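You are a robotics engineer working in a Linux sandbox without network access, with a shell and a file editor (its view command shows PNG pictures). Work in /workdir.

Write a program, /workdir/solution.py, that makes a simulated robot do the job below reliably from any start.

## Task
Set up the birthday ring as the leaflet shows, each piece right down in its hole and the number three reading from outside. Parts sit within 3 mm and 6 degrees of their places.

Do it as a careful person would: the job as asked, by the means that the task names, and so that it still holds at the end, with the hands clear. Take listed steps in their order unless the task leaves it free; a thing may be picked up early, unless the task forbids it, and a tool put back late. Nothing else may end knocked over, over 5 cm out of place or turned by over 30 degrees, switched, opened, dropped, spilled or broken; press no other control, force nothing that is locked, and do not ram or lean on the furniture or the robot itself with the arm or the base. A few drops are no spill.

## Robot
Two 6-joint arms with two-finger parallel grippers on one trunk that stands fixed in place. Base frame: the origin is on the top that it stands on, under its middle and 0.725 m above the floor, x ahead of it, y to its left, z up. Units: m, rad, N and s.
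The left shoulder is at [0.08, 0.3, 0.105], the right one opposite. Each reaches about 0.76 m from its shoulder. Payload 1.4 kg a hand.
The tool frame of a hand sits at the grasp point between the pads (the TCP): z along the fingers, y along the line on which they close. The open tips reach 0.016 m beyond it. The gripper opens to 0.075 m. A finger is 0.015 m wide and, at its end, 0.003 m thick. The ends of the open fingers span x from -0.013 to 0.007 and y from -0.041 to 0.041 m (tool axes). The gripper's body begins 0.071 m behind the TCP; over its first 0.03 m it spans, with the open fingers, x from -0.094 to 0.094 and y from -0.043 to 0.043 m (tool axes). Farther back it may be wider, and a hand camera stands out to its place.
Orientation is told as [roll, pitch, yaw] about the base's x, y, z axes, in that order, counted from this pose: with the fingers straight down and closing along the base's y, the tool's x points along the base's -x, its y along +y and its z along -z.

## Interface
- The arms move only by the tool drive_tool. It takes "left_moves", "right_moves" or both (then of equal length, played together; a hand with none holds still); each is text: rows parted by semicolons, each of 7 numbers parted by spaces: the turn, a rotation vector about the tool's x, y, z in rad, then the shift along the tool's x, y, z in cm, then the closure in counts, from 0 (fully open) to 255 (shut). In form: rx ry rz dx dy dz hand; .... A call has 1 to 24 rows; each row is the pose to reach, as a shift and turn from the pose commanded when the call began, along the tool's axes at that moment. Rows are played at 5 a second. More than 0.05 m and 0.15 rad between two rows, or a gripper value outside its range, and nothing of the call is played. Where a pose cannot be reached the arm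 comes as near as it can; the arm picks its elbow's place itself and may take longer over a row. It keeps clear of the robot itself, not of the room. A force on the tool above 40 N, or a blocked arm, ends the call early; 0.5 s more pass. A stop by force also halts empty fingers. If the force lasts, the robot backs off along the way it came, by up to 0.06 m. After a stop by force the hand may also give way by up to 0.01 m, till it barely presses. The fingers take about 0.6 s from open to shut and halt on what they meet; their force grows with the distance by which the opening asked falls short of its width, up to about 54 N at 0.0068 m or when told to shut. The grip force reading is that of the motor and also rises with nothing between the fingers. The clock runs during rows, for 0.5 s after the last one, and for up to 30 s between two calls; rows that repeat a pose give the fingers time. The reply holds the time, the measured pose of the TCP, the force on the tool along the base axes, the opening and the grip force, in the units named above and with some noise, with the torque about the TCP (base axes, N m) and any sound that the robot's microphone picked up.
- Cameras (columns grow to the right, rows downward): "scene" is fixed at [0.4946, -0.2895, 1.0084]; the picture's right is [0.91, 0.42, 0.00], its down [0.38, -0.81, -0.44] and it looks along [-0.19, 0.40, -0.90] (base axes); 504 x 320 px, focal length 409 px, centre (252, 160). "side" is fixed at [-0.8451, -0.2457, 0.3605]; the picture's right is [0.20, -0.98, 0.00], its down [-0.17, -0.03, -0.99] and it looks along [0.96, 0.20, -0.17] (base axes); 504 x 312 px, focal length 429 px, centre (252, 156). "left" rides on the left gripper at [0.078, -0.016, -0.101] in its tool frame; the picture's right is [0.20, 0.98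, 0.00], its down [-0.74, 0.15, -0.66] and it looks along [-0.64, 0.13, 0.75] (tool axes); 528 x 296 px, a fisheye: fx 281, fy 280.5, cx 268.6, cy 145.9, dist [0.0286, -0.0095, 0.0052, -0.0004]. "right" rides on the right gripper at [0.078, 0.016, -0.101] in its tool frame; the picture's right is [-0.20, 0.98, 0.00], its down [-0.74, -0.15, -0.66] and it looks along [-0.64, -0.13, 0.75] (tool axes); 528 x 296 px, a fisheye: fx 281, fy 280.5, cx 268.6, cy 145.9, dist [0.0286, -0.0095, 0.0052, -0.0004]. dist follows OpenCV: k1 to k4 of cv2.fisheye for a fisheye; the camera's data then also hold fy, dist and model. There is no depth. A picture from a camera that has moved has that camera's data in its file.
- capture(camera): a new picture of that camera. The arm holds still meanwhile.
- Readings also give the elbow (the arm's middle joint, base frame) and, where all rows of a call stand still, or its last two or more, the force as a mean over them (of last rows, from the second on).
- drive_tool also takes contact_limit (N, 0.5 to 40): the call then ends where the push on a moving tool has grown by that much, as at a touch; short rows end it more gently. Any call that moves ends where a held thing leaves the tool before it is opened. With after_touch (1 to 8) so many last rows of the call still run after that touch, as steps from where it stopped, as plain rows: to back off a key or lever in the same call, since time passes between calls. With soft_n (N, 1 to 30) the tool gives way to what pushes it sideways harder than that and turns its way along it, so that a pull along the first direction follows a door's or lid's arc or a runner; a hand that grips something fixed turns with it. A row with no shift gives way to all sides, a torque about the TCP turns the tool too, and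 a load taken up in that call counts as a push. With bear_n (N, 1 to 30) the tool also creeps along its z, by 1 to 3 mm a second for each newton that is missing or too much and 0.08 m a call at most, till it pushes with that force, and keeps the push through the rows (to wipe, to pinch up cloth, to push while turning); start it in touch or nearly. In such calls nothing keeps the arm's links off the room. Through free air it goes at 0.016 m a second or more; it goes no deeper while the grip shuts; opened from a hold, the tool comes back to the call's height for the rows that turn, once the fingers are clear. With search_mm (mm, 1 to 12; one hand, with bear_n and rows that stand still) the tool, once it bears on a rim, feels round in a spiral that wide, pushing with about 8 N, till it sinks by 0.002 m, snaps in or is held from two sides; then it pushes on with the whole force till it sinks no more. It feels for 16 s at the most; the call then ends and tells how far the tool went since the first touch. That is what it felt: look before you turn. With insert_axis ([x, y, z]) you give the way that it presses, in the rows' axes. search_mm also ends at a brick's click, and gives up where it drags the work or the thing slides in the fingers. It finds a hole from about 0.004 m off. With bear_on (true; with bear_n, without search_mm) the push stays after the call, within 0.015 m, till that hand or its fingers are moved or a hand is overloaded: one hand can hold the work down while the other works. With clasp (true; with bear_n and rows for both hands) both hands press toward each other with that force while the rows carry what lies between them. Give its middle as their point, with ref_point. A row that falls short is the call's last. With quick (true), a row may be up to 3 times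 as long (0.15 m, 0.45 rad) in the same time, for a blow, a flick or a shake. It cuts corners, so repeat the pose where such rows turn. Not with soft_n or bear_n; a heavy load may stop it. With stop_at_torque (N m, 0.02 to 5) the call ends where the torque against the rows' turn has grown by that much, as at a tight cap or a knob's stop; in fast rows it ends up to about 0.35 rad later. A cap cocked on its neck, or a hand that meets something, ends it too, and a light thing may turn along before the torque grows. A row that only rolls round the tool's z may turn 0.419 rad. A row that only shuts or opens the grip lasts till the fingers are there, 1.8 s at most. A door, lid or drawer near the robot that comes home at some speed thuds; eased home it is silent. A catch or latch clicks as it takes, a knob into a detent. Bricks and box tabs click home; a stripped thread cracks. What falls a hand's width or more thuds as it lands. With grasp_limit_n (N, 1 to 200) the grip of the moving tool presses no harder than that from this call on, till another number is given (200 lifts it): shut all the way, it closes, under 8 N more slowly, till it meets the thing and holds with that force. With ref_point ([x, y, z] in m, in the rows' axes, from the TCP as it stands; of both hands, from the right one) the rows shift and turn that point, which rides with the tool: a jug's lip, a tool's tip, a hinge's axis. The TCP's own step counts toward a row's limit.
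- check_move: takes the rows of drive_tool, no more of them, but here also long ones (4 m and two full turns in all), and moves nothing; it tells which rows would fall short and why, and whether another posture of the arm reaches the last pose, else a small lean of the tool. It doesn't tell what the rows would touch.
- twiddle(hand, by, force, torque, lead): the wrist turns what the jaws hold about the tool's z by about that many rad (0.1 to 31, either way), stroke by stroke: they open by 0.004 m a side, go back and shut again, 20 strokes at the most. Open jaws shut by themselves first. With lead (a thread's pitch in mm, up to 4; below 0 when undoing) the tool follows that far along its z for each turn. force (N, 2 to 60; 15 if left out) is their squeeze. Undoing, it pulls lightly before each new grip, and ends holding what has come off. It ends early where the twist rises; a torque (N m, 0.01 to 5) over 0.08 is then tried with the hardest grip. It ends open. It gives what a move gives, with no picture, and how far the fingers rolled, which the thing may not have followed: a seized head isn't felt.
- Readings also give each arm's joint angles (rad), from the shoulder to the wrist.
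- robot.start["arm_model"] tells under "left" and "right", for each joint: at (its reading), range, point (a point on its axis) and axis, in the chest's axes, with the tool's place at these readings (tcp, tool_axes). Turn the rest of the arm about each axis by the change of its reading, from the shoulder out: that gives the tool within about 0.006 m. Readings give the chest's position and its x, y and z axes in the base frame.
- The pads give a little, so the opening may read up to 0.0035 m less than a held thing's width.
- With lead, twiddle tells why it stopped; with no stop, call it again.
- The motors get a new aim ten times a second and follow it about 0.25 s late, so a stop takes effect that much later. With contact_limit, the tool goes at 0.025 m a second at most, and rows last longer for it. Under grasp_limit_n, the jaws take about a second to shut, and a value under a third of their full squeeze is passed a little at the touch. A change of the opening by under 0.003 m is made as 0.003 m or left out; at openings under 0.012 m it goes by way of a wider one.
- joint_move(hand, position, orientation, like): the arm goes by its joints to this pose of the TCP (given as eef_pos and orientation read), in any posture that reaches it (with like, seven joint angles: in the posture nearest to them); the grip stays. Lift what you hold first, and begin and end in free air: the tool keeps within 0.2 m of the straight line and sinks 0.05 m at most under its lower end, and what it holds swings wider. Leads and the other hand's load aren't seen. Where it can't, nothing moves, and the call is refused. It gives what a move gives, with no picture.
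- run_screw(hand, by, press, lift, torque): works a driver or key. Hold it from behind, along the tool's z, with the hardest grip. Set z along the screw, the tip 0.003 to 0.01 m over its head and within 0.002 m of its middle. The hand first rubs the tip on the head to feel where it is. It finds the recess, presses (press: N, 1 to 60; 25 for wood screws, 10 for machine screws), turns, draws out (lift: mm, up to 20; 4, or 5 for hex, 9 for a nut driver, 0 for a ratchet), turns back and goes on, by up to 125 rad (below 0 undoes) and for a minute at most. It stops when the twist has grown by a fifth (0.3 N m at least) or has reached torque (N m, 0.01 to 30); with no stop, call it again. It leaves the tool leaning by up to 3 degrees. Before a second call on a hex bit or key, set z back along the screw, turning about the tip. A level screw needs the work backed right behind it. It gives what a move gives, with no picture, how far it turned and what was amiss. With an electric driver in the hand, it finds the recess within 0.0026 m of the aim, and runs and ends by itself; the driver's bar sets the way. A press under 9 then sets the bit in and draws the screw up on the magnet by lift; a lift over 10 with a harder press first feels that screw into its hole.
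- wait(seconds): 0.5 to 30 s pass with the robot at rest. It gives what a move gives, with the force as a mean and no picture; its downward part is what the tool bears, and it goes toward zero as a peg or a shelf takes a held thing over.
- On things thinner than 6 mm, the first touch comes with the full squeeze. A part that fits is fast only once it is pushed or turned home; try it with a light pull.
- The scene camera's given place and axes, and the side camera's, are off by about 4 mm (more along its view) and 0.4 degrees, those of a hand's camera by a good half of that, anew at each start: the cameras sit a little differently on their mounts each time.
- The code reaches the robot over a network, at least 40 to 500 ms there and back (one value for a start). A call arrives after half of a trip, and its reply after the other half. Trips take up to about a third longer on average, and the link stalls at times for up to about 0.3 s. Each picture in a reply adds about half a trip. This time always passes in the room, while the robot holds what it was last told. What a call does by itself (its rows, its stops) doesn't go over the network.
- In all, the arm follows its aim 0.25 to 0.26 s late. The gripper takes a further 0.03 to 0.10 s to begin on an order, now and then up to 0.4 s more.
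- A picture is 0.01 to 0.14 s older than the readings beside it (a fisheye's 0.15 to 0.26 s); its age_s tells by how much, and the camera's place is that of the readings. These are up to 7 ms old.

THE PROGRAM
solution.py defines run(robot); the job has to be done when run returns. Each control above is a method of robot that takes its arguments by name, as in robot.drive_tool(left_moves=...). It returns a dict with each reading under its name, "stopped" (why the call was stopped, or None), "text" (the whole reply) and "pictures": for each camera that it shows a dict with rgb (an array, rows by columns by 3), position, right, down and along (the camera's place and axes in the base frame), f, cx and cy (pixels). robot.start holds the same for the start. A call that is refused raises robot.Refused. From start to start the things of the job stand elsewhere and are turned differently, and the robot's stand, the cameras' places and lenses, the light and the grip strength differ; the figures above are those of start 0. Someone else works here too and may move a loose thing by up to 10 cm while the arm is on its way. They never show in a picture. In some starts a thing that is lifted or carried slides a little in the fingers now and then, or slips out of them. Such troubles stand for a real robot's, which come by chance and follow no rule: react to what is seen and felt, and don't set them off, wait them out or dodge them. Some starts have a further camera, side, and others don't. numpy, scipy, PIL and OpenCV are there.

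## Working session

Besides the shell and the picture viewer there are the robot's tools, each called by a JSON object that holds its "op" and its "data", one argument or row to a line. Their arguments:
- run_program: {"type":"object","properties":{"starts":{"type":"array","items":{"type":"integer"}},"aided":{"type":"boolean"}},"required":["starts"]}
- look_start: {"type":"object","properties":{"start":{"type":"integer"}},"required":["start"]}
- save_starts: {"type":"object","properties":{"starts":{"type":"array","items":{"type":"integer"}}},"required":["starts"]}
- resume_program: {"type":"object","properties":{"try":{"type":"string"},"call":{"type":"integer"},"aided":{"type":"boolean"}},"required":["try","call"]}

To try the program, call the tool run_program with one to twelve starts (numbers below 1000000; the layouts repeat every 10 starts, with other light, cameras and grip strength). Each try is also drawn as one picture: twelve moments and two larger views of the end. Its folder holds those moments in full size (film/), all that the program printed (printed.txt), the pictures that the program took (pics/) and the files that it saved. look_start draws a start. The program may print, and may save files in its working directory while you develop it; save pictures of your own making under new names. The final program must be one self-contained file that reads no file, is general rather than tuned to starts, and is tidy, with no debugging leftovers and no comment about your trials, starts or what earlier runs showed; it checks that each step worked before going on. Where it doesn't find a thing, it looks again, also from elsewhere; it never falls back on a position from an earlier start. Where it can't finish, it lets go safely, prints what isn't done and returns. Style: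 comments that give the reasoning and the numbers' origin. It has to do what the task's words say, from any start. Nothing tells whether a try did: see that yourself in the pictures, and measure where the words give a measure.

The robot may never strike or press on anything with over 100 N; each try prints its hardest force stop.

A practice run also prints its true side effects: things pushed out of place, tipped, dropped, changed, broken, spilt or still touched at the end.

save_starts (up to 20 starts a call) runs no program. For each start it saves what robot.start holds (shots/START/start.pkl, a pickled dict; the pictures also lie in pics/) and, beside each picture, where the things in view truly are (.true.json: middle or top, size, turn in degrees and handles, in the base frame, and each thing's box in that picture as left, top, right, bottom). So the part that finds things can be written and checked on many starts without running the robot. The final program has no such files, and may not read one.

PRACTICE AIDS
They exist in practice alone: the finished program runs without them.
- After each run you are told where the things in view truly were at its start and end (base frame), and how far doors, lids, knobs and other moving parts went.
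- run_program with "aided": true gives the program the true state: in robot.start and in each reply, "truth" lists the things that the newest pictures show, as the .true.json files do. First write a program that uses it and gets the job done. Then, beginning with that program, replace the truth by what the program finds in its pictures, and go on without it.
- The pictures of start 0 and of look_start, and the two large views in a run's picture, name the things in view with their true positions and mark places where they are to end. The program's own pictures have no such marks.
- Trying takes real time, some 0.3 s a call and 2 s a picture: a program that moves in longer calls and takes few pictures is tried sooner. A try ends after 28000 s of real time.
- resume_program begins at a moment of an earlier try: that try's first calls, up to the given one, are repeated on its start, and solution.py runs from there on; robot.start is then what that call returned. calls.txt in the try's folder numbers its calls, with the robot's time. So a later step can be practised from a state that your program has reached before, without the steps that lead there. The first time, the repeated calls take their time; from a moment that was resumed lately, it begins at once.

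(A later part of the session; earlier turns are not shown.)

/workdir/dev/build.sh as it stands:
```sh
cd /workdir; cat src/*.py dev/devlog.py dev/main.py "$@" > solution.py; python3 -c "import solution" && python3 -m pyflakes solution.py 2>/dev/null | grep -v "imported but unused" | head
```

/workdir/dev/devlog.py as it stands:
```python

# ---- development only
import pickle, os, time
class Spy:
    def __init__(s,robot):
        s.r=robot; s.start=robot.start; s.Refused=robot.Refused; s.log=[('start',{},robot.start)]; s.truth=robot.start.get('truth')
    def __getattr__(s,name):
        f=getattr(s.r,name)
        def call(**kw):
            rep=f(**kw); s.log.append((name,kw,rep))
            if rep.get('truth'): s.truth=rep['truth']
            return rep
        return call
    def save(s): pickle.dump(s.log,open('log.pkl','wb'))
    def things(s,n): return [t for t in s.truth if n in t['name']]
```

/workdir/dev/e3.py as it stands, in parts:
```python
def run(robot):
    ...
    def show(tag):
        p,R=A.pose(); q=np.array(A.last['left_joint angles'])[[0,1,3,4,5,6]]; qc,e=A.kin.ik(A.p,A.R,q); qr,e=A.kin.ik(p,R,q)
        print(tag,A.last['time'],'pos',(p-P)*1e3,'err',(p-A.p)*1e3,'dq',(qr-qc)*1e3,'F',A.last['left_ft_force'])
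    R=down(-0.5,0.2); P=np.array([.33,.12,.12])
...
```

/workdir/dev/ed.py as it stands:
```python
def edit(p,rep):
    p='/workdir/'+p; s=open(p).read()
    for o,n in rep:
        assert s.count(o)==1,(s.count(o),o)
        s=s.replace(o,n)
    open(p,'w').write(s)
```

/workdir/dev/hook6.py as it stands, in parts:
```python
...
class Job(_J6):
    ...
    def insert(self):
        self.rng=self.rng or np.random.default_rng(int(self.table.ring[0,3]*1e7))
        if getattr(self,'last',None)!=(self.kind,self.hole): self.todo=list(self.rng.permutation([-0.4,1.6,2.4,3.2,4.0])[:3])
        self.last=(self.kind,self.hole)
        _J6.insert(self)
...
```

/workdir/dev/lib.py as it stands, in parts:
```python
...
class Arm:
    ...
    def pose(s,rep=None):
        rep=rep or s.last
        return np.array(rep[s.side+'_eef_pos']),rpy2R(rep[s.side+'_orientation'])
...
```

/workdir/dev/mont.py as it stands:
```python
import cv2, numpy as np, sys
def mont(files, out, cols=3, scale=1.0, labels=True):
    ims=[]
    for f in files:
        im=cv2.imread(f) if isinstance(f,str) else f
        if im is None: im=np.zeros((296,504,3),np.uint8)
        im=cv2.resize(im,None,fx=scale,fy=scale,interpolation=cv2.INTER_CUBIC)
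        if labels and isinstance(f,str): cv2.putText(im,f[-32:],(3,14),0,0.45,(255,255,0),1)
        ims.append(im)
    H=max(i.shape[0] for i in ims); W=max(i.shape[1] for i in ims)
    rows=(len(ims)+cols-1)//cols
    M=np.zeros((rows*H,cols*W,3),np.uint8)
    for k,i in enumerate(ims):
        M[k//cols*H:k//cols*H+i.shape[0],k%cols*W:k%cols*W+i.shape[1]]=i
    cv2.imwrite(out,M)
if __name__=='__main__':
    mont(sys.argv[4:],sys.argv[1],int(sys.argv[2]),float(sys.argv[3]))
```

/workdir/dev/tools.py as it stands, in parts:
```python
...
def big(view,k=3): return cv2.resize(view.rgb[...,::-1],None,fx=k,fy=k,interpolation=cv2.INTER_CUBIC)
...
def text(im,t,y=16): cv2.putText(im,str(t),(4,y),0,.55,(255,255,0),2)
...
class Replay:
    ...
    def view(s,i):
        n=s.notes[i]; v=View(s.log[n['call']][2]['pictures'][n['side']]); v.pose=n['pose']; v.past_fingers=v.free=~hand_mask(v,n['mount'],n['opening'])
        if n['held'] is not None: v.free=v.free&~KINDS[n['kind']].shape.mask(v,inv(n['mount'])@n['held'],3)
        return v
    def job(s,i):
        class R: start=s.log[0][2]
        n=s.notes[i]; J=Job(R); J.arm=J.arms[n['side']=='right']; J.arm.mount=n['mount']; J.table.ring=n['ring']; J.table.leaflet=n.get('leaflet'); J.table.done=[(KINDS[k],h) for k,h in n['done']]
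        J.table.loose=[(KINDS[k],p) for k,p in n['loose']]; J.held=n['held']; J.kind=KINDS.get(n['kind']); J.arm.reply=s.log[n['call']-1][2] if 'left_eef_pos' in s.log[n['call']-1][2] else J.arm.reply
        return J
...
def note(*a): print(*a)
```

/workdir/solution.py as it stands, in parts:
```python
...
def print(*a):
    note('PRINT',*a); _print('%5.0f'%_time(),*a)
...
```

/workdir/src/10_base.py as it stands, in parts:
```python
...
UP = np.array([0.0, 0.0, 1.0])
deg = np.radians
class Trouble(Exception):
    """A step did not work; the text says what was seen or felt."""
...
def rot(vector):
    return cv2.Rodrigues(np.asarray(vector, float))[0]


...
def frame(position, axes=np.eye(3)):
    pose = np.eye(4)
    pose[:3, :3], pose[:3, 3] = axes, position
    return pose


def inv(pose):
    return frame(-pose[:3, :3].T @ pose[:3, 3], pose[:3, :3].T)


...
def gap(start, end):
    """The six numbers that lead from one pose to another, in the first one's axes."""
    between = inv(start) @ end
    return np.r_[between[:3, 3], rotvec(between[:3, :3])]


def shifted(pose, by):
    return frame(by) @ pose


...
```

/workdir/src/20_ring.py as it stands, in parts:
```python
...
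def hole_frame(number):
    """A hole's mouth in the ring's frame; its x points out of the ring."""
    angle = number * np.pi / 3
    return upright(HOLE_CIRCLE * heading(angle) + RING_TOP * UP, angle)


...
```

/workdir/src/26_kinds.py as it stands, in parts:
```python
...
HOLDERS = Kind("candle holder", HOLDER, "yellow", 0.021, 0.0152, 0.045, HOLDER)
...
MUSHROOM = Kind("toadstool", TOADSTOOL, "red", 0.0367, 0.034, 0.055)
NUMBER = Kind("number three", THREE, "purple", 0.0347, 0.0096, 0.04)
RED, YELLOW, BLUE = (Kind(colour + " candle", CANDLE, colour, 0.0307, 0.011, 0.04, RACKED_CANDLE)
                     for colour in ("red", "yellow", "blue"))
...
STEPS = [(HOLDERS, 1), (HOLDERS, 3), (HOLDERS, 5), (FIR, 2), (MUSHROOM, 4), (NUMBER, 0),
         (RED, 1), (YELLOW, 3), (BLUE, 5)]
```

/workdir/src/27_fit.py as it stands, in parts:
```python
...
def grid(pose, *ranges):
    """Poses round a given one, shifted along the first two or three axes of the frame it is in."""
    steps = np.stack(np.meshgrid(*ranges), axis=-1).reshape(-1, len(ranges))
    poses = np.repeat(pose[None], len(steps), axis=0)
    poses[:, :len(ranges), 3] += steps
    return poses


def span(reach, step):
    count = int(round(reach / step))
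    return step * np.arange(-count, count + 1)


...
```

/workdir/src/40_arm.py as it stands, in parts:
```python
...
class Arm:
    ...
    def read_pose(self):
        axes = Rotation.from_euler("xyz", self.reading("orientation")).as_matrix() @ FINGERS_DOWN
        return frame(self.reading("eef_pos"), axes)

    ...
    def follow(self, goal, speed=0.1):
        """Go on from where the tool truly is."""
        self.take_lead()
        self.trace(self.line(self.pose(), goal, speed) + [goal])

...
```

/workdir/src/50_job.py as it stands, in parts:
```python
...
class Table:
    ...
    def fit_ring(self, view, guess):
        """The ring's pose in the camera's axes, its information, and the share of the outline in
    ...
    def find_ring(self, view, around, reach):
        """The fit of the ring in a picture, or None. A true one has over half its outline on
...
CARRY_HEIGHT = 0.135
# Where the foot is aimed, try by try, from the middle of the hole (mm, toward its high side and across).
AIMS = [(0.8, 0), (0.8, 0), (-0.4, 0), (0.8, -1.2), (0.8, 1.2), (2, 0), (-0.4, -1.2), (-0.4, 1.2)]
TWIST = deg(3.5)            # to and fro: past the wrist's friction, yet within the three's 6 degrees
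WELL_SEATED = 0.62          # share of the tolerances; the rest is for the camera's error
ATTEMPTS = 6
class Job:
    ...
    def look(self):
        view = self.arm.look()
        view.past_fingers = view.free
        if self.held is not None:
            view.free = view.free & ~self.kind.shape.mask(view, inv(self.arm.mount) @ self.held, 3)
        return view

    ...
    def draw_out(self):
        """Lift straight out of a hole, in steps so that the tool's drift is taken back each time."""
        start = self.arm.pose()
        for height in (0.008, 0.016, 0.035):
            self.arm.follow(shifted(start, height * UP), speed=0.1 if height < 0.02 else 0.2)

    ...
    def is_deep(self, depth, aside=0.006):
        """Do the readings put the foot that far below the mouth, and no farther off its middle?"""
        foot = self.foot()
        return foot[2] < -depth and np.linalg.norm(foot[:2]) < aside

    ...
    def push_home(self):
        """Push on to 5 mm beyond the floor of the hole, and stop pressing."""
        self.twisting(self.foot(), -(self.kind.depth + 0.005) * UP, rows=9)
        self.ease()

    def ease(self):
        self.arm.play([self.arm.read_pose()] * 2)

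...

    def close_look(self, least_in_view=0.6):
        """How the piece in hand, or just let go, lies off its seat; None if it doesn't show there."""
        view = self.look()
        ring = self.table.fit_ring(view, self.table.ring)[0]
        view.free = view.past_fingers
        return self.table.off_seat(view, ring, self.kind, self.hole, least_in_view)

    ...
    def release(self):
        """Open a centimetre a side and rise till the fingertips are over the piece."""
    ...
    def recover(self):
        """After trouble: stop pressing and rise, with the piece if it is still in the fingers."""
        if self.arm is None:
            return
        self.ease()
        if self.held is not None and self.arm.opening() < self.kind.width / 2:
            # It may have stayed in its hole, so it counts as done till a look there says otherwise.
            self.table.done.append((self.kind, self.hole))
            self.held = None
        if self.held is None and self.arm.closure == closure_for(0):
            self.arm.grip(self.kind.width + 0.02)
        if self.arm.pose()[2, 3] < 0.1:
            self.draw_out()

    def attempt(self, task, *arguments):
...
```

{"op": "run_program", "data": {
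  "starts": [206,76,63,204,207,72]
}}

```text
start 206: the program ran to its end; ended at 1592 s after 1128 calls; force stops 0; side effects: none; picture: runs/031_start206/film.png
truly, at the start (base frame, m): birthday ring middle [0.293, 0.098, 0.01], turned -140.0 degrees; candle holder middle [0.464, 0.347, 0.02], turned -36.0 degrees; red birthday candle middle [0.466, 0.212, 0.051], turned -36.0 degrees; candle holder middle [0.432, 0.303, 0.02], turned -36.0 degrees; yellow birthday candle middle [0.529, 0.3, 0.051], turned -36.0 degrees; candle holder middle [0.401, 0.259, 0.02], turned -36.0 degrees; blue birthday candle middle [0.498, 0.256, 0.051], turned -36.0 degrees; wooden number three middle [0.099, -0.089, 0.043], turned -138.0 degrees; wooden fir tree middle [0.14, -0.051, 0.04], turned -138.0 degrees; wooden toadstool middle [0.06, -0.124, 0.037], turned -138.0 degrees; candle tray middle [0.465, 0.279, 0.009], turned -126.0 degrees; figure tray middle [0.1, -0.087, 0.009], turned -138.0 degrees; birthday ring leaflet middle [0.563, -0.09, 0.133], turned -131.0 degrees
truly, at the end (base frame, m): birthday ring middle [0.296, 0.103, 0.01], turned -138.0 degrees; candle holder middle [0.322, 0.184, 0.02], turned -59.0 degrees; red birthday candle middle [0.213, 0.085, 0.056], turned -137.0 degrees; candle holder middle [0.354, 0.04, 0.02], turned -91.0 degrees; yellow birthday candle middle [0.353, 0.04, 0.056], turned -91.0 degrees; candle holder middle [0.213, 0.085, 0.02], turned -104.0 degrees; blue birthday candle middle [0.323, 0.185, 0.056], turned -60.0 degrees; wooden number three middle [0.238, 0.165, 0.043], turned -137.0 degrees; wooden fir tree middle [0.271, 0.022, 0.04], turned -71.0 degrees; wooden toadstool middle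 [0.379, 0.121, 0.037], turned -57.0 degrees; candle tray middle [0.468, 0.279, 0.009], turned -125.0 degrees; figure tray middle [0.1, -0.088, 0.009], turned -138.0 degrees; birthday ring leaflet middle [0.563, -0.09, 0.133], turned -131.0 degrees
 1592 The birthday ring is set up.

start 76: the program ran to its end; ended at 1864 s after 1012 calls; force stops 0; side effects: none; picture: runs/031_start76/film.png
truly, at the start (base frame, m): birthday ring middle [0.293, 0.098, 0.01], turned -140.0 degrees; candle holder middle [0.464, 0.347, 0.02], turned -36.0 degrees; red birthday candle middle [0.466, 0.212, 0.051], turned -36.0 degrees; candle holder middle [0.432, 0.303, 0.02], turned -36.0 degrees; yellow birthday candle middle [0.529, 0.3, 0.051], turned -36.0 degrees; candle holder middle [0.401, 0.259, 0.02], turned -36.0 degrees; blue birthday candle middle [0.498, 0.256, 0.051], turned -36.0 degrees; wooden number three middle [0.099, -0.089, 0.043], turned -138.0 degrees; wooden fir tree middle [0.14, -0.051, 0.04], turned -138.0 degrees; wooden toadstool middle [0.06, -0.124, 0.037], turned -138.0 degrees; candle tray middle [0.465, 0.279, 0.009], turned -126.0 degrees; figure tray middle [0.1, -0.087, 0.009], turned -138.0 degrees; birthday ring leaflet middle [0.563, -0.09, 0.133], turned -131.0 degrees
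truly, at the end (base frame, m): birthday ring middle [0.286, 0.436, 0.01], turned 7.0 degrees; candle holder middle [0.364, 0.404, 0.02], turned 74.0 degrees; red birthday candle middle [0.364, 0.404, 0.056], turned -47.0 degrees; candle holder middle [0.218, 0.385, 0.02], turned 125.0 degrees; yellow birthday candle middle [0.283, 0.433, 0.046], turned -21.0 degrees; candle holder middle [0.275, 0.52, 0.02], turned 69.0 degrees; blue birthday candle middle [0.499, 0.258, 0.051], turned -35.0 degrees; wooden number three middle [0.298, 0.352, 0.043], turned 8.0 degrees; wooden fir tree middle [0.353, 0.488, 0.04], turned 72.0 degrees; wooden toadstool middle [0.207, 0.469, 0.037], turned 77.0 degrees; candle tray middle [0.466, 0.282, 0.009], turned -125.0 degrees; figure tray middle [0.102, -0.089, 0.009], turned -139.0 degrees
 1237 Trouble: the ring is not to be seen
 1255 Trouble: the ring is not to be seen
 1272 Trouble: the ring is not to be seen
 1586 Trouble: the hole is not where it was
 1731 Trouble: the hole is not where it was
 1752 Trouble: the hole is not where it was
 1774 Trouble: the hole is not where it was
 1795 Trouble: the hole is not where it was
 1816 Trouble: the hole is not where it was
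 1837 Trouble: the hole is not where it was
 1837 Giving up: 6 attempts have failed
 1864 Not done (hole 0 is the front one): yellow candle in hole 3, blue candle in hole 5

start 63: the program ran to its end; ended at 1900 s after 1088 calls; force stops 0; side effects: none; picture: runs/031_start63/film.png
truly, at the start (base frame, m): birthday ring middle [0.287, 0.081, 0.01], turned -133.0 degrees; candle holder middle [0.482, 0.351, 0.02], turned -51.0 degrees; red birthday candle middle [0.448, 0.221, 0.051], turned -51.0 degrees; candle holder middle [0.44, 0.317, 0.02], turned -51.0 degrees; yellow birthday candle middle [0.533, 0.288, 0.051], turned -51.0 degrees; candle holder middle [0.398, 0.283, 0.02], turned -51.0 degrees; blue birthday candle middle [0.491, 0.254, 0.051], turned -51.0 degrees; wooden number three middle [0.11, -0.083, 0.043], turned -128.0 degrees; wooden fir tree middle [0.144, -0.039, 0.04], turned -128.0 degrees; wooden toadstool middle [0.078, -0.124, 0.037], turned -128.0 degrees; candle tray middle [0.465, 0.286, 0.009], turned -141.0 degrees; figure tray middle [0.111, -0.081, 0.009], turned -128.0 degrees; birthday ring leaflet middle [0.56, -0.089, 0.133], turned -132.0 degrees
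truly, at the end (base frame, m): birthday ring middle [0.284, 0.085, 0.01], turned -135.0 degrees; candle holder middle [0.345, 0.025, 0.02], turned -88.0 degrees; red birthday candle middle [0.203, 0.063, 0.056], turned -132.0 degrees; candle holder middle [0.203, 0.063, 0.02], turned -100.0 degrees; yellow birthday candle middle [0.345, 0.025, 0.056], turned -88.0 degrees; candle holder middle [0.307, 0.167, 0.02], turned -77.0 degrees; blue birthday candle middle [0.307, 0.168, 0.056], turned -77.0 degrees; wooden number three middle [0.223, 0.144, 0.043], turned -136.0 degrees; wooden fir tree middle [0.263, 0.003, 0.04], turned -77.0 degrees; wooden toadstool middle [0.366, 0.107, 0.037], turned -71.0 degrees; figure tray middle [0.111, -0.084, 0.009], turned -128.0 degrees; candle tray middle [0.469, 0.286, 0.009], turned -141.0 degrees; birthday ring leaflet middle [0.56, -0.089, 0.133], turned -132.0 degrees
 1900 The birthday ring is set up.

start 204: the program ran to its end; ended at 1773 s after 1108 calls; force stops 0; side effects: none; picture: runs/031_start204/film.png
truly, at the start (base frame, m): birthday ring middle [0.276, -0.212, 0.01], turned -90.0 degrees; candle holder middle [0.23, 0.15, 0.02], turned 1.0 degrees; red birthday candle middle [0.313, 0.044, 0.051], turned 1.0 degrees; candle holder middle [0.232, 0.096, 0.02], turned 1.0 degrees; yellow birthday candle middle [0.31, 0.152, 0.051], turned 1.0 degrees; candle holder middle [0.233, 0.042, 0.02], turned 1.0 degrees; blue birthday candle middle [0.311, 0.098, 0.051], turned 1.0 degrees; wooden number three middle [0.289, -0.443, 0.043], turned -87.0 degrees; wooden fir tree middle [0.286, -0.387, 0.04], turned -87.0 degrees; wooden toadstool middle [0.292, -0.495, 0.037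], turned -87.0 degrees; figure tray middle [0.289, -0.441, 0.009], turned -87.0 degrees; birthday ring leaflet middle [0.607, -0.171, 0.133], turned -91.0 degrees; candle tray middle [0.272, 0.097, 0.009], turned -89.0 degrees
truly, at the end (base frame, m): birthday ring middle [0.279, -0.212, 0.01], turned -87.0 degrees; candle holder middle [0.233, -0.141, 0.02], turned -34.0 degrees; red birthday candle middle [0.24, -0.289, 0.056], turned -92.0 degrees; candle holder middle [0.364, -0.208, 0.02], turned -71.0 degrees; yellow birthday candle middle [0.364, -0.208, 0.056], turned -42.0 degrees; candle holder middle [0.241, -0.288, 0.02], turned -90.0 degrees; blue birthday candle middle [0.232, -0.141, 0.056], turned -6.0 degrees; wooden number three middle [0.194, -0.219, 0.043], turned -86.0 degrees; wooden fir tree middle [0.325, -0.284, 0.04], turned -8.0 degrees; wooden toadstool middle [0.317, -0.136, 0.037], turned -14.0 degrees; figure tray middle [0.291, -0.442, 0.009], turned -87.0 degrees; candle tray middle [0.272, 0.102, 0.009], turned -88.0 degrees; birthday ring leaflet middle [0.607, -0.171, 0.133], turned -91.0 degrees
 1773 The birthday ring is set up.

start 207: the program ran to its end; ended at 1877 s after 1100 calls; force stops 0; side effects: none; picture: runs/031_start207/film.png
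truly, at the start (base frame, m): birthday ring middle [0.332, 0.14, 0.01], turned -140.0 degrees; candle holder middle [0.523, 0.4, 0.02], turned -47.0 degrees; red birthday candle middle [0.498, 0.268, 0.051], turned -47.0 degrees; candle holder middle [0.483, 0.363, 0.02], turned -47.0 degrees; yellow birthday candle middle [0.577, 0.341, 0.051], turned -47.0 degrees; candle holder middle [0.444, 0.326, 0.02], turned -47.0 degrees; blue birthday candle middle [0.538, 0.304, 0.051], turned -47.0 degrees; wooden number three middle [0.122, -0.074, 0.043], turned -144.0 degrees; wooden fir tree middle [0.167, -0.041, 0.04], turned -144.0 degrees; wooden toadstool middle [0.08, -0.104, 0.037], turned -144.0 degrees; birthday ring leaflet middle [0.508, -0.184, 0.133], turned -136.0 degrees; candle tray middle [0.511, 0.334, 0.009], turned -137.0 degrees; figure tray middle [0.124, -0.073, 0.009], turned -144.0 degrees
truly, at the end (base frame, m): birthday ring middle [0.332, 0.138, 0.01], turned -140.0 degrees; candle holder middle [0.361, 0.218, 0.02], turned -59.0 degrees; red birthday candle middle [0.249, 0.123, 0.056], turned -120.0 degrees; candle holder middle [0.387, 0.073, 0.02], turned -78.0 degrees; yellow birthday candle middle [0.387, 0.072, 0.056], turned -109.0 degrees; candle holder middle [0.248, 0.123, 0.02], turned -88.0 degrees; blue birthday candle middle [0.36, 0.218, 0.056], turned -61.0 degrees; wooden number three middle [0.276, 0.202, 0.043], turned -140.0 degrees; wooden fir tree middle [0.303, 0.058, 0.04], turned -56.0 degrees; wooden toadstool middle [0.415, 0.153, 0.037], turned -69.0 degrees; birthday ring leaflet middle [0.508, -0.184, 0.133], turned -136.0 degrees; candle tray middle [0.514, 0.333, 0.009], turned -137.0 degrees;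 figure tray middle [0.124, -0.075, 0.009], turned -143.0 degrees
 1877 The birthday ring is set up.

start 72: the program ran to its end; ended at 1156 s after 759 calls; force stops 0; side effects: party toadstool on the floor; picture: runs/031_start72/film.png
truly, at the start (base frame, m): birthday ring middle [0.257, 0.083, 0.01], turned -135.0 degrees; candle holder middle [0.461, 0.359, 0.02], turned -31.0 degrees; red birthday candle middle [0.474, 0.225, 0.051], turned -31.0 degrees; candle holder middle [0.433, 0.313, 0.02], turned -31.0 degrees; yellow birthday candle middle [0.529, 0.318, 0.051], turned -31.0 degrees; candle holder middle [0.405, 0.266, 0.02], turned -31.0 degrees; blue birthday candle middle [0.502, 0.272, 0.051], turned -31.0 degrees; wooden number three middle [0.108, -0.087, 0.043], turned -134.0 degrees; wooden fir tree middle [0.147, -0.047, 0.04], turned -134.0 degrees; wooden toadstool middle [0.071, -0.125, 0.037], turned -134.0 degrees; candle tray middle [0.467, 0.292, 0.009], turned -121.0 degrees; figure tray middle [0.109, -0.086, 0.009], turned -134.0 degrees; birthday ring leaflet middle [0.57, -0.084, 0.133], turned -130.0 degrees
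truly, at the end (base frame, m): birthday ring middle [0.295, 0.348, 0.018], turned 7.0 degrees; candle holder middle [0.227, 0.298, 0.025], turned 109.0 degrees; red birthday candle middle [0.474, 0.225, 0.051], turned -31.0 degrees; candle holder middle [0.284, 0.433, 0.024], turned 62.0 degrees; yellow birthday candle middle [0.529, 0.318, 0.051], turned -31.0 degrees; candle holder middle [0.373, 0.316, 0.034], turned 61.0 degrees; blue birthday candle middle [0.502, 0.272, 0.051], turned -31.0 degrees; wooden number three middle [0.297, 0.342, 0.038], turned -88.0 degrees; wooden fir tree middle [0.361, 0.401, 0.05], turned 71.0 degrees; wooden toadstool middle [0.038, 0.431, -0.71], turned -151.0 degrees; candle tray middle [0.467, 0.292, 0.009], turned -121.0 degrees; figure tray middle [0.109, -0.087, 0.009], turned -134.0 degrees
  968 Trouble: the ring is not to be seen
  982 Trouble: the ring is not to be seen
  997 Trouble: the ring is not to be seen
 1012 Trouble: the ring is not to be seen
 1092 Trouble: the hole is not where it was
 1127 Trouble: the hole is not where it was
 1127 Giving up: 6 attempts have failed
 1156 Not done (hole 0 is the front one): number three in hole 0, red candle in hole 1, yellow candle in hole 3, blue candle in hole 5
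```

```bash
cd /workdir && cp final_029.py solution.py; python3 - <<'E'
import glob
from collections import defaultdict
D=defaultdict(list)
for f in glob.glob('runs/031*/notes.txt'):
    for l in open(f):
        w=l.split()
        if len(w)>1 and w[1]=='result':
            k='candle' if w[2].endswith('_candle') else w[2]
            D[k,round(float(w[3]),1)].append(int(w[5])); D['all',round(float(w[3]),1)].append(int(w[5]))
for k in sorted({k for k,_ in D}):
    print('%14s'%k,' '.join('%4.1f: %2d/%2d'%(a,sum(D[k,a]),len(D[k,a])) for a in (-0.4,0.8,1.2,1.6,2.4,3.2,4.0)))
E
awk '$1>1150 && $1<1240' runs/031_start76/notes.txt | grep -v " alt " | cut -c1-150; echo; awk '$1>890 && $1<970' runs/031_start72/notes.txt | grep -v " alt " | cut -c1-150
```

```text
           all -0.4: 40/47  0.8: 125/148  1.2:  0/ 0  1.6:  0/ 0  2.4:  0/ 0  3.2:  0/ 0  4.0:  0/ 0
        candle -0.4:  8/12  0.8: 34/41  1.2:  0/ 0  1.6:  0/ 0  2.4:  0/ 0  3.2:  0/ 0  4.0:  0/ 0
 candle_holder -0.4: 16/18  0.8: 47/54  1.2:  0/ 0  1.6:  0/ 0  2.4:  0/ 0  3.2:  0/ 0  4.0:  0/ 0
      fir_tree -0.4:  5/ 6  0.8: 13/18  1.2:  0/ 0  1.6:  0/ 0  2.4:  0/ 0  3.2:  0/ 0  4.0:  0/ 0
  number_three -0.4:  5/ 5  0.8: 15/17  1.2:  0/ 0  1.6:  0/ 0  2.4:  0/ 0  3.2:  0/ 0  4.0:  0/ 0
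     toadstool -0.4:  6/ 6  0.8: 16/18  1.2:  0/ 0  1.6:  0/ 0  2.4:  0/ 0  3.2:  0/ 0  4.0:  0/ 0
 1151 pic 112 take_hold call 637
 1151 pick number three 0.8516 [ 87.1 -87.3  12.6] [-0.5 -0.1 -0.4] [ 0.4  0.1 -0.1]
 1166 pic 113 view_ring call 644
 1166 ring 0.88 [-0.1 -2.3  0.3] [ 0.4 -0.3  0.1]
 1166 held 0.82 [ 2.7 -1.2  0.7] [-1.8 -0.6  0.5] 9.5
 1166 place plan 4.0189 [ -99.3 -179.5   14.5    1.5]
 1177 aim [3.2 0.  0. ]
 1180 pic 114 hover call 649
 1180 held 0.85 [-1.4  0.1  0.2] [ 0.   0.9 -0. ] 9.5
 1180 mouth 0.94 1.0 [-3.  -0.6  0.1] foot [ 6.5  2.7 18.1]
 1186 pic 115 hover call 652
 1186 mouth 0.93 1.0 [-0.2  0.1  0.1] foot [3.9 0.3 5.1]
 1190 steer 3 [ 0.2 -0.1  0.3]
 1192  pressed [ 3.9  0.5 -1.3]
 1196  twisted [ 1.9  0.3 -1.8] [-0.7  1.9 12.1]
 1199  twisted [-2.  -0.2 -4.2] [ 4.3 -0.9  3.3]
 1203  twisted [ -0.5   0.9 -10.1] [-4.8  0.7 -2.1]
 1205  twisted [ -2.1   1.6 -15.6] [ 0.3  0.2 20.7]
 1207 pic 116 close_look call 662
 1207 seat number three 0.89 [ 0.5  0.8 -0.5] [ 3.4 -0.8  2.6]
 1212  twisted [  0.3   3.  -14.1] [-5.4  0.3 -2.7]
 1212 result number_three 0.8 3.3806 1
 1227 pic 117 view_ring call 671
 1237 PRINT Trouble: the ring is not to be seen

  893 pic 110 take_hold call 616
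  893 pick number three 0.9119 [112.8 -92.3  10.3] [ -5.2   2.  -23.2] [-0.4  0.1 -0.8]
  896 pic 111 take_hold call 619
  896 pick number three 0.9062 [113.3 -90.8  11.6] [-1.5  1.   0.6] [-0.  -0.1  0.2]
  909 pic 112 view_ring call 626
  909 ring 0.77 [ 2.5 -2.3  0.9] [ 0.  -0.5 -0.4]
  909 held 0.88 [2.2 0.1 0.1] [ 0.  -0.3 -0.1] 9.9
  909 place plan 3.1775 [ -88.7 -179.9   14.2    1.2]
  917 aim [2.4 0.  0. ]
  920 pic 113 hover call 631
  920 held 0.88 [-0.1 -0.2 -0. ] [-0.3  0.2  0. ] 9.9
  920 mouth 0.84 1.0 [ 0.3 -3.3 -0. ] foot [ 3.6  0.8 18.2]
  925 pic 114 hover call 634
  925 mouth 0.85 1.0 [-0.5 -0.3  0.1] foot [ 2.6 -0.6  4.6]
  928 steer 4 [-0.2  0.4 -0.5]
  930  pressed [ 2.9  0.4 -0.5]
  933  twisted [ 0.7 -0.  -1.8] [-1.2  0.2 11.3]
  936  twisted [-0.1  0.1 -1.9] [ 1.2 -2.   8.2]
  939  twisted [-0.9 -0.5 -9.6] [-2.   0.3 -0.8]
  942  twisted [ -1.7   0.6 -15.3] [-0.3 -1.3 19.7]
  943 pic 115 close_look call 645
  943 seat number three 0.95 [-0.6 -0.5 -0.1] [-0.1  1.6  2.2]
  947  twisted [ -0.7   0.8 -13.8] [-3.7  0.  -2.4]
  947 result number_three 0.8 2.1655 1
  959 pic 116 view_ring call 654
  968 PRINT Trouble: the ring is not to be seen
```

```bash
cd /workdir && python3 - <<'E'
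import sys; sys.path.insert(0,'dev')
from tools import *
ims=[]
for run,idx in (('031_start76',(116,117)),('031_start72',(115,116))):
    R=Replay(run)
    for i in idx:
        im=big(R.view(i),1); text(im,f'{run} {i}'); ims.append(im)
    c=R.notes[idx[0]]['call']
    for k in range(c-3,c+10):
        n,kw,r=R.log[k]
        if 'left_eef_pos' in r: print(k,n,r['time'],np.array(r['left_eef_pos'])*1e3,r['left_ft_force'],r['left_wrist_torque'],r['left_gripper_width'])
mont(ims,'v/a.png',2)
import glob
from collections import defaultdict
D=defaultdict(list)
for f in glob.glob('runs/031*/notes.txt'):
    for l in open(f):
        w=l.replace('[',' ').split()
        if len(w)>1 and w[1]=='aim': a=float(w[2])
        if len(w)>1 and w[1]=='result':
            k='candle' if w[2].endswith('_candle') else w[2]
            D[k,a].append(int(w[5])); D['all',a].append(int(w[5]))
for k in sorted({k for k,_ in D}):
    print('%14s'%k,' '.join('%4.1f: %2d/%2d'%(a,sum(D[k,a]),len(D[k,a])) for a in (-0.4,0.8,1.2,1.6,2.4,3.2,4.0)))
E
```

```text
659 drive_tool 1202.6 [233.  158.8  65. ] [-4.8, 0.7, -2.1] [0.0, -0.03, 0.02] 0.0095
660 drive_tool 1205.4 [231.3 158.2  59.5] [0.3, 0.2, 20.7] [0.32, 0.16, -0.03] 0.0099
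661 drive_tool 1206.7 [231.1 157.6  60. ] [1.6, 0.4, 12.0] [0.14, 0.14, 0.02] 0.0095
663 drive_tool 1209.1 [230.7 157.4  60.2] [3.6, 0.0, 9.8] [0.08, 0.14, -0.03] 0.0095
664 drive_tool 1212.4 [235.3 163.1  60.3] [-5.4, 0.3, -2.7] [0.21, -0.16, 0.0] 0.0095
665 drive_tool 1213.8 [234.4 162.4  60.3] [3.0, -1.5, 4.0] [0.21, 0.01, -0.02] 0.0095
666 drive_tool 1215.4 [235.  163.3  64.8] [0.8, -0.6, -6.3] [0.01, -0.07, 0.0] 0.0095
667 drive_tool 1217.2 [233.4 165.   76.1] [0.9, 0.1, -6.7] [0.12, 0.05, -0.02] 0.0099
668 drive_tool 1218.9 [230.6 165.9  94. ] [0.6, 0.1, -8.2] [0.18, 0.19, -0.06] 0.0099
669 drive_tool 1224.3 [246.  140.4 187.1] [-3.6, 1.8, -9.0] [-0.4, 0.22, -0.1] 0.0099
670 drive_tool 1226.6 [245.7 140.1 151.8] [0.1, 0.2, -2.2] [-0.39, 0.31, -0.04] 0.0099
642 drive_tool 939.1 [207.7 148.5  60.8] [-2.0, 0.3, -0.8] [0.03, -0.04, 0.07] 0.0099
643 drive_tool 941.5 [206.3 148.7  55.1] [-0.3, -1.3, 19.7] [0.09, 0.0, -0.07] 0.0099
644 drive_tool 942.6 [206.2 148.4  55.4] [0.0, -0.2, 9.7] [0.02, 0.03, 0.05] 0.0099
646 drive_tool 944.0 [206.3 148.4  55.5] [0.1, -0.1, 8.5] [0.02, 0.01, 0.06] 0.0099
647 drive_tool 947.2 [208.2 150.5  56.4] [-3.7, 0.0, -2.4] [0.1, -0.13, 0.01] 0.0099
648 drive_tool 948.2 [207.8 150.3  56.2] [1.5, -1.4, 3.4] [0.06, -0.06, 0.02] 0.0099
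649 drive_tool 949.5 [208.4 149.9  61.2] [-3.1, 1.5, -4.8] [-0.01, -0.01, -0.03] 0.0099
650 drive_tool 951.1 [207.7 151.4  71.3] [0.4, -0.5, -6.7] [0.09, 0.04, -0.01] 0.0099
651 drive_tool 952.5 [204.2 154.2  90.9] [0.2, 1.0, -8.6] [0.23, 0.29, -0.05] 0.0099
652 drive_tool 957.2 [227.8 140.7 181.9] [-3.3, 2.2, -8.7] [-0.27, 0.35, -0.04] 0.0099
653 drive_tool 959.0 [231.5 138.7 149.1] [-3.2, 1.2, -4.2] [-0.26, 0.22, 0.05] 0.0099
           all -0.4: 22/30  0.8: 20/21  1.2: 28/28  1.6: 26/29  2.4: 27/29  3.2: 21/28  4.0: 21/30
        candle -0.4:  5/ 6  0.8:  6/ 7  1.2:  7/ 7  1.6:  8/10  2.4:  6/ 8  3.2:  5/ 9  4.0:  5/ 6
 candle_holder -0.4:  7/12  0.8:  7/ 7  1.2: 11/11  1.6: 11/12  2.4:  9/ 9  3.2: 10/10  4.0:  8/11
      fir_tree -0.4:  5/ 5  0.8:  2/ 2  1.2:  4/ 4  1.6:  3/ 3  2.4:  3/ 3  3.2:  1/ 4  4.0:  0/ 3
  number_three -0.4:  3/ 3  0.8:  3/ 3  1.2:  2/ 2  1.6:  3/ 3  2.4:  4/ 4  3.2:  3/ 3  4.0:  2/ 4
     toadstool -0.4:  2/ 4  0.8:  2/ 2  1.2:  4/ 4  1.6:  1/ 1  2.4:  5/ 5  3.2:  2/ 2  4.0:  6/ 6
```

View /workdir/v/a.png

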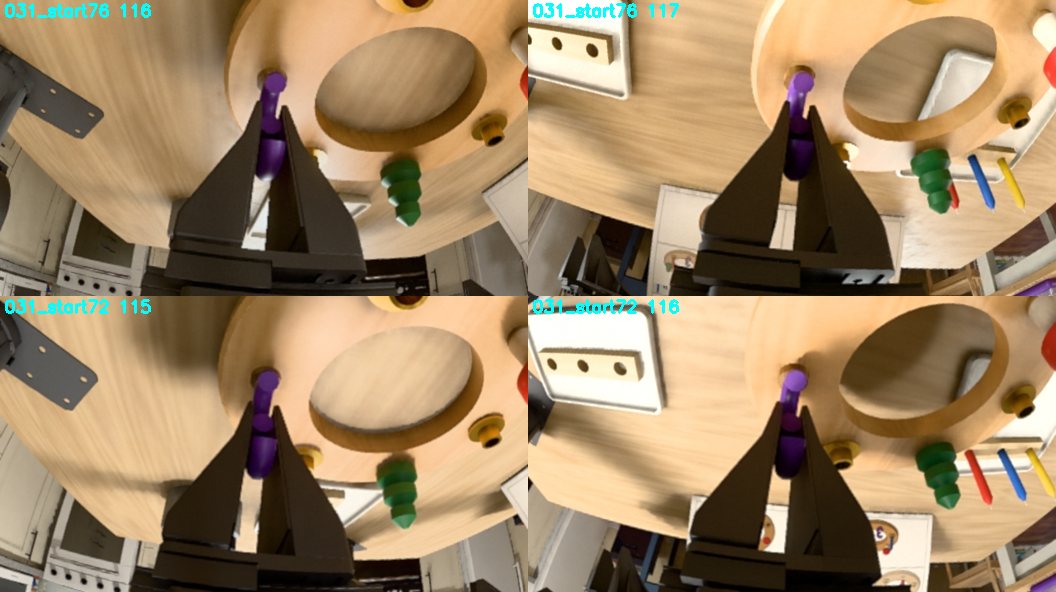

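```bash
cd /workdir && python3 - <<'E'
import sys; sys.path.insert(0,'dev')
from tools import *
for run,idx in (('031_start76',(116,117)),('031_start72',(115,116))):
    R=Replay(run); J=R.job(idx[1]); v=R.view(idx[1]); c=R.notes[idx[0]]['call']
    def rp(k):
        J.arm.reply=R.log[k][2]; return J.arm.read_pose()
    corr=inv(rp(c-1))@R.notes[idx[0]]['pose']@inv(J.arm.mount)
    start=rp(c+3)@corr; now=v.pose@inv(J.arm.mount)
    T=J.table
    for name,g in (('table',T.ring),('carried',now@inv(start)@T.ring),('carried0',v.pose@inv(R.notes[idx[0]]['pose'])@T.ring)):
        for droop in (0,3,6,9):
            h=hole_frame(0); gg=g@h@frame([0,0,0],rot([0,-deg(droop),0]))@inv(h)
            p,_,s=T.fit_ring(v,gg)
            print(run,name,droop,round(s,2),(v.pose@p@hole_frame(0))[2,3]*1e3,gap(g@h,v.pose@p@h)*[1e3,1e3,1e3,57,57,57])
E
```

```text
031_start76 table 0 0.0 19.25367487245336 [-0. -0. -0. -0.  0. -0.]
031_start76 table 3 0.0 19.253674872453367 [-0.   -0.   -0.    0.   -2.98  0.  ]
031_start76 table 6 0.0 19.253674872453338 [-0.   -0.   -0.    0.   -5.97 -0.  ]
031_start76 table 9 0.0 19.253674872453363 [-0.   -0.   -0.    0.   -8.95 -0.  ]
031_start76 carried 0 0.2 103.76918491388015 [ 0.68  3.26 -6.38 -1.64  2.87  1.36]
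031_start76 carried 3 0.28 111.5471775213201 [ 0.25 -1.25  0.55 -0.06 -4.3   0.93]
031_start76 carried 6 0.55 110.33001850926581 [ 2.79 -0.84 -0.69  2.1  -5.27  1.52]
031_start76 carried 9 0.31 112.93727494125754 [ 0.34 -3.04  1.54  3.   -7.84  0.14]
031_start76 carried0 0 0.29 106.5846865469228 [ 1.32 -1.61 -6.09  1.    2.94 -0.41]
031_start76 carried0 3 0.81 109.70747807571063 [ 1.42  1.15 -2.4  -0.41 -4.04  1.22]
031_start76 carried0 6 0.79 109.77834136258808 [ 1.42  1.1  -2.34 -0.43 -4.05  1.2 ]
031_start76 carried0 9 0.64 109.22172662685573 [ 1.31  1.68 -2.8  -0.21 -4.09  1.3 ]
031_start72 table 0 0.07 30.153839379567163 [ 4.17 -0.54 11.08  0.59 -3.   -0.66]
031_start72 table 3 0.06 29.885398960950216 [ 4.81 -1.49 10.83  1.3  -3.43 -1.14]
031_start72 table 6 0.07 30.337421187423793 [ 5.1  -2.23 11.3   2.33 -4.41 -1.2 ]
031_start72 table 9 0.0 19.124412758149425 [ 0.    0.    0.   -0.   -8.95  0.  ]
031_start72 carried 0 0.15 112.47179912282994 [-1.96 -1.29  0.98  2.46 -1.06 -0.58]
031_start72 carried 3 0.16 109.26368789371396 [-0.58 -1.49 -2.37 -2.46 -1.46 -0.07]
031_start72 carried 6 0.22 107.6522892089993 [-0.81 -6.96 -5.17  0.2  -5.01 -3.66]
031_start72 carried 9 0.13 107.58331473913579 [-1.57 -2.12 -4.2   1.31 -7.5  -1.3 ]
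031_start72 carried0 0 0.16 109.72773570243913 [-1.76 -3.24 -3.18  4.28  0.32 -1.65]
031_start72 carried0 3 0.12 106.83064087181583 [-1.33  0.7  -5.47  2.18 -0.46 -0.03]
031_start72 carried0 6 0.23 108.7785049589122 [-1.81 -6.16 -4.63 -2.04 -5.28 -3.4 ]
031_start72 carried0 9 0.13 106.98325072945504 [-2.58  0.26 -5.36 -0.54 -7.14 -0.59]
```

```bash
cd /workdir && cat > /tmp/t1.py <<'E'
import sys; sys.path.insert(0,'/workdir/dev')
from tools import *
res=[]
for run in ('031_start206','031_start204','031_start63','031_start207'):
    R=Replay(run)
    for i,n in enumerate(R.notes):
        first_hover=n['tag']=='hover' and R.notes[i-1]['tag']!='hover' and R.notes[i-2]['tag']=='take_hold'
        if (n['tag']=='close_look' and n['held'] is None) or first_hover:
            J=R.job(i); v=R.view(i); T=J.table
            a=T.fit_ring(v,T.ring); b=T.find_ring(v,T.ring[:3,3],0.13)
            # as if the ring hung 30 mm high
            v.pose=shifted(v.pose,0.03*UP)
            c=T.fit_ring(v,T.ring); d=T.find_ring(v,T.ring[:3,3],0.13)
            print(run,i,n['tag'],n['kind'],'%.2f'%a[2],b and '%.2f %.1f'%(b[2],(n['pose']@b[0])[2,3]*1e3),'| %.2f %.1f'%(c[2],(v.pose@c[0])[2,3]*1e3),d and '%.2f %.1f'%(d[2],(v.pose@d[0])[2,3]*1e3))
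E
python3 /tmp/t1.py
```

```text
031_start206 11 hover candle holder 0.91 0.91 1.4 | 0.20 13.0 None
031_start206 26 close_look candle holder 0.85 0.85 1.8 | 0.11 8.6 None
031_start206 32 hover candle holder 0.90 0.90 -0.1 | 0.00 -0.0 None
031_start206 47 close_look candle holder 0.87 0.87 1.5 | 0.00 0.2 None
031_start206 53 hover candle holder 0.78 0.77 -2.3 | 0.14 4.8 None
031_start206 68 close_look candle holder 0.77 0.76 -1.2 | 0.14 -2.2 None
031_start206 75 hover fir tree 0.83 0.83 0.5 | 0.20 12.2 None
031_start206 88 close_look fir tree 0.91 0.92 2.5 | 0.14 -8.9 None
031_start206 96 hover toadstool 0.89 None | 0.17 1.9 None
031_start206 111 close_look toadstool 0.83 0.81 -0.8 | 0.20 -14.5 None
031_start206 118 hover number three 0.86 0.85 0.8 | 0.15 9.8 None
031_start206 132 close_look number three 0.82 0.83 0.3 | 0.21 8.0 None
031_start206 138 hover red candle 0.81 0.82 1.8 | 0.17 -2.6 None
031_start206 149 close_look red candle 0.83 0.82 1.7 | 0.16 6.1 None
031_start206 156 hover yellow candle 0.77 None | 0.00 -0.0 None
031_start206 167 close_look yellow candle 0.75 None | 0.00 -0.4 None
031_start206 173 hover blue candle 0.80 0.80 -1.7 | 0.17 4.1 None
031_start206 184 close_look blue candle 0.77 None | 0.26 -12.2 None
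031_start204 10 hover candle holder 0.98 0.98 -1.2 | 0.32 12.9 None
031_start204 24 close_look candle holder 0.86 0.86 0.2 | 0.10 2.4 None
031_start204 30 hover candle holder 0.97 0.97 -3.0 | 0.00 -0.0 None
031_start204 45 close_look candle holder 0.82 None | 0.00 -0.8 None
031_start204 52 hover candle holder 0.85 0.85 0.4 | 0.07 -4.4 None
031_start204 66 close_look candle holder 0.80 0.80 -0.7 | 0.25 1.9 None
031_start204 72 hover fir tree 0.85 0.85 -0.1 | 0.22 3.3 None
031_start204 87 close_look fir tree 0.87 0.86 -0.6 | 0.18 2.7 None
031_start204 93 hover toadstool 0.83 0.83 -0.7 | 0.12 1.5 None
031_start204 108 close_look toadstool 0.81 0.81 -1.8 | 0.19 -5.0 None
031_start204 115 hover number three 0.89 0.89 -0.3 | 0.28 13.2 None
031_start204 130 close_look number three 0.67 0.67 0.2 | 0.21 6.6 None
031_start204 142 hover red candle 0.90 0.89 -1.6 | 0.19 7.0 None
031_start204 153 close_look red candle 0.83 0.83 -0.2 | 0.14 5.2 None
031_start204 159 hover yellow candle 0.80 None | 0.00 -0.0 None
031_start204 170 close_look yellow candle 0.54 None | 0.00 -2.0 None
031_start204 176 hover blue candle 0.75 0.75 0.2 | 0.13 5.6 None
031_start204 187 close_look blue candle 0.74 0.73 0.2 | 0.18 9.7 None
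031_start63 10 hover candle holder 0.91 0.91 1.8 | 0.11 4.4 None
031_start63 24 close_look candle holder 0.83 0.83 2.9 | 0.14 9.3 None
031_start63 30 hover candle holder 0.89 0.89 1.2 | 0.00 -0.0 None
031_start63 44 close_look candle holder 0.81 None | 0.00 2.0 None
031_start63 51 hover candle holder 0.84 0.84 -0.5 | 0.27 2.3 None
031_start63 66 close_look candle holder 0.81 0.81 -0.2 | 0.11 8.7 None
031_start63 72 hover fir tree 0.92 0.91 1.9 | 0.15 1.2 None
031_start63 86 close_look fir tree 0.94 0.94 2.7 | 0.20 -10.4 None
031_start63 92 hover toadstool 0.81 0.82 -0.7 | 0.00 -0.0 None
031_start63 106 close_look toadstool 0.78 0.79 0.4 | 0.00 -0.5 None
031_start63 112 hover number three 0.81 0.81 0.4 | 0.11 1.8 None
031_start63 127 close_look number three 0.85 0.86 1.8 | 0.21 7.8 None
031_start63 133 hover red candle 0.84 0.84 1.9 | 0.17 -1.3 None
031_start63 144 close_look red candle 0.83 0.83 2.4 | 0.16 4.7 None
031_start63 150 hover yellow candle 0.83 None | 0.00 -0.0 None
031_start63 164 close_look yellow candle 0.61 None | 0.00 0.9 None
031_start63 171 hover blue candle 0.79 0.78 -1.6 | 0.16 1.6 None
031_start63 182 close_look blue candle 0.76 0.76 -1.0 | 0.18 5.2 None
031_start207 10 hover candle holder 0.90 0.91 0.5 | 0.23 5.9 None
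031_start207 24 close_look candle holder 0.87 0.87 1.3 | 0.12 1.7 None
031_start207 30 hover candle holder 0.94 0.94 0.9 | 0.00 -0.0 None
031_start207 45 close_look candle holder 0.91 0.91 1.8 | 0.13 0.0 None
031_start207 53 hover candle holder 0.88 0.88 0.3 | 0.16 -3.4 None
031_start207 68 close_look candle holder 0.85 0.84 0.9 | 0.14 1.2 None
031_start207 74 hover fir tree 0.85 0.85 0.9 | 0.23 6.4 None
031_start207 88 close_look fir tree 0.83 0.83 1.7 | 0.15 3.6 None
031_start207 94 hover toadstool 0.85 0.85 0.2 | 0.00 -0.0 None
031_start207 108 close_look toadstool 0.79 0.80 0.8 | 0.14 1.9 None
031_start207 115 hover number three 0.86 0.86 0.1 | 0.23 8.6 None
031_start207 130 close_look number three 0.84 0.84 1.0 | 0.25 10.1 None
031_start207 137 hover red candle 0.83 0.82 1.0 | 0.15 -2.5 None
031_start207 148 close_look red candle 0.82 0.83 1.2 | 0.18 2.5 None
031_start207 155 hover yellow candle 0.77 None | 0.00 -0.0 None
031_start207 166 close_look yellow candle 0.68 None | 0.00 -0.4 None
031_start207 172 hover blue candle 0.80 0.80 0.4 | 0.18 1.9 None
031_start207 183 close_look blue candle 0.80 0.80 0.7 | 0.20 -0.6 None
```

```bash
cd /workdir && cp -r src src_029 && python3 - <<'E'
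import sys; sys.path.insert(0,'dev')
from ed import edit
edit('src/50_job.py',[
("""# Where the foot is aimed, try by try, from the middle of the hole (mm, toward its high side and across).
AIMS = [(0.8, 0), (0.8, 0), (-0.4, 0), (0.8, -1.2), (0.8, 1.2), (2, 0), (-0.4, -1.2), (-0.4, 1.2)]
""","""# Where the foot is aimed, try by try, from the middle of the hole (mm, toward its high side and across).
# The low edge dips in from 0 to 2.4 mm: first the middle of that, then round it, for the camera's error.
AIMS = [(1.2, 0), (1.2, 0), (2.4, 0), (0, 0), (1.2, -1.2), (1.2, 1.2), (3.2, 0), (-0.8, 0)]
"""),
("""    def close_look(self, least_in_view=0.6):
""","""    def ring_lies(self):
        \"\"\"Does a close picture show the ring on the table, where it was or dragged a little? That puts
        over half its outline on edges; a ring that hangs 3 cm higher, under a third.\"\"\"
        view, steps = self.look(), span(0.012, 0.006)
        fits = (self.table.fit_ring(view, guess) for guess in grid(self.table.ring, steps, steps))
        return any(share > 0.45 and (view.pose @ ring)[2, 3] < 0.01 for ring, _, share in fits)

    def lift_off(self):
        \"\"\"Rise with what is in the fingers; true if it has come free. A peg that binds in its hole
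        takes the ring along: then both go back down the same way, and the piece is pushed home.\"\"\"
        start = self.arm.pose()
        may_bind = self.held is not None and self.mouth is not None and self.is_deep(0.003, aside=0.015)
        self.draw_out()
        if not may_bind or self.ring_lies():
            return True
        note("BINDS")
        for height in (0.01, 0):
            self.arm.follow(shifted(start, height * UP))
        self.push_home()
        return False

    def close_look(self, least_in_view=0.6):
"""),
("""            self.ease()
            self.draw_out()
        raise Trouble(f"the {self.kind.name} does not go""","""            self.ease()
            if not self.lift_off():
                return
        raise Trouble(f"the {self.kind.name} does not go"""),
("""        if self.arm.pose()[2, 3] < 0.1:
            self.draw_out()
""","""        if self.arm.pose()[2, 3] < 0.1 and not self.lift_off():
            self.table.done.append((self.kind, self.hole))
            self.release()
"""),
])
E
cat > dev/hook7.py <<'E'

# test: seated pieces are pulled out again, the three without loosening every other time
STEPS[:]=[(HOLDERS,3),(MUSHROOM,4),(NUMBER,0),(YELLOW,3)]
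AIMS[:]=[(1.2,0)]*10
_J7=Job
class Job(_J7):
    def insert(self):
        if getattr(self,'last',None)!=(self.kind,self.hole): self.todo=7 if self.kind is NUMBER else 2
        self.last=(self.kind,self.hole)
        _J7.insert(self)
    def is_down(self):
        went=_J7.is_down(self)
        if went and self.todo:
            self.todo-=1; note('pullout',self.kind.name); return False
        return went
    def loosen(self):
        if self.todo%2==0: _J7.loosen(self)
E
sh dev/build.sh dev/hook7.py
```

```text
(no output)
```

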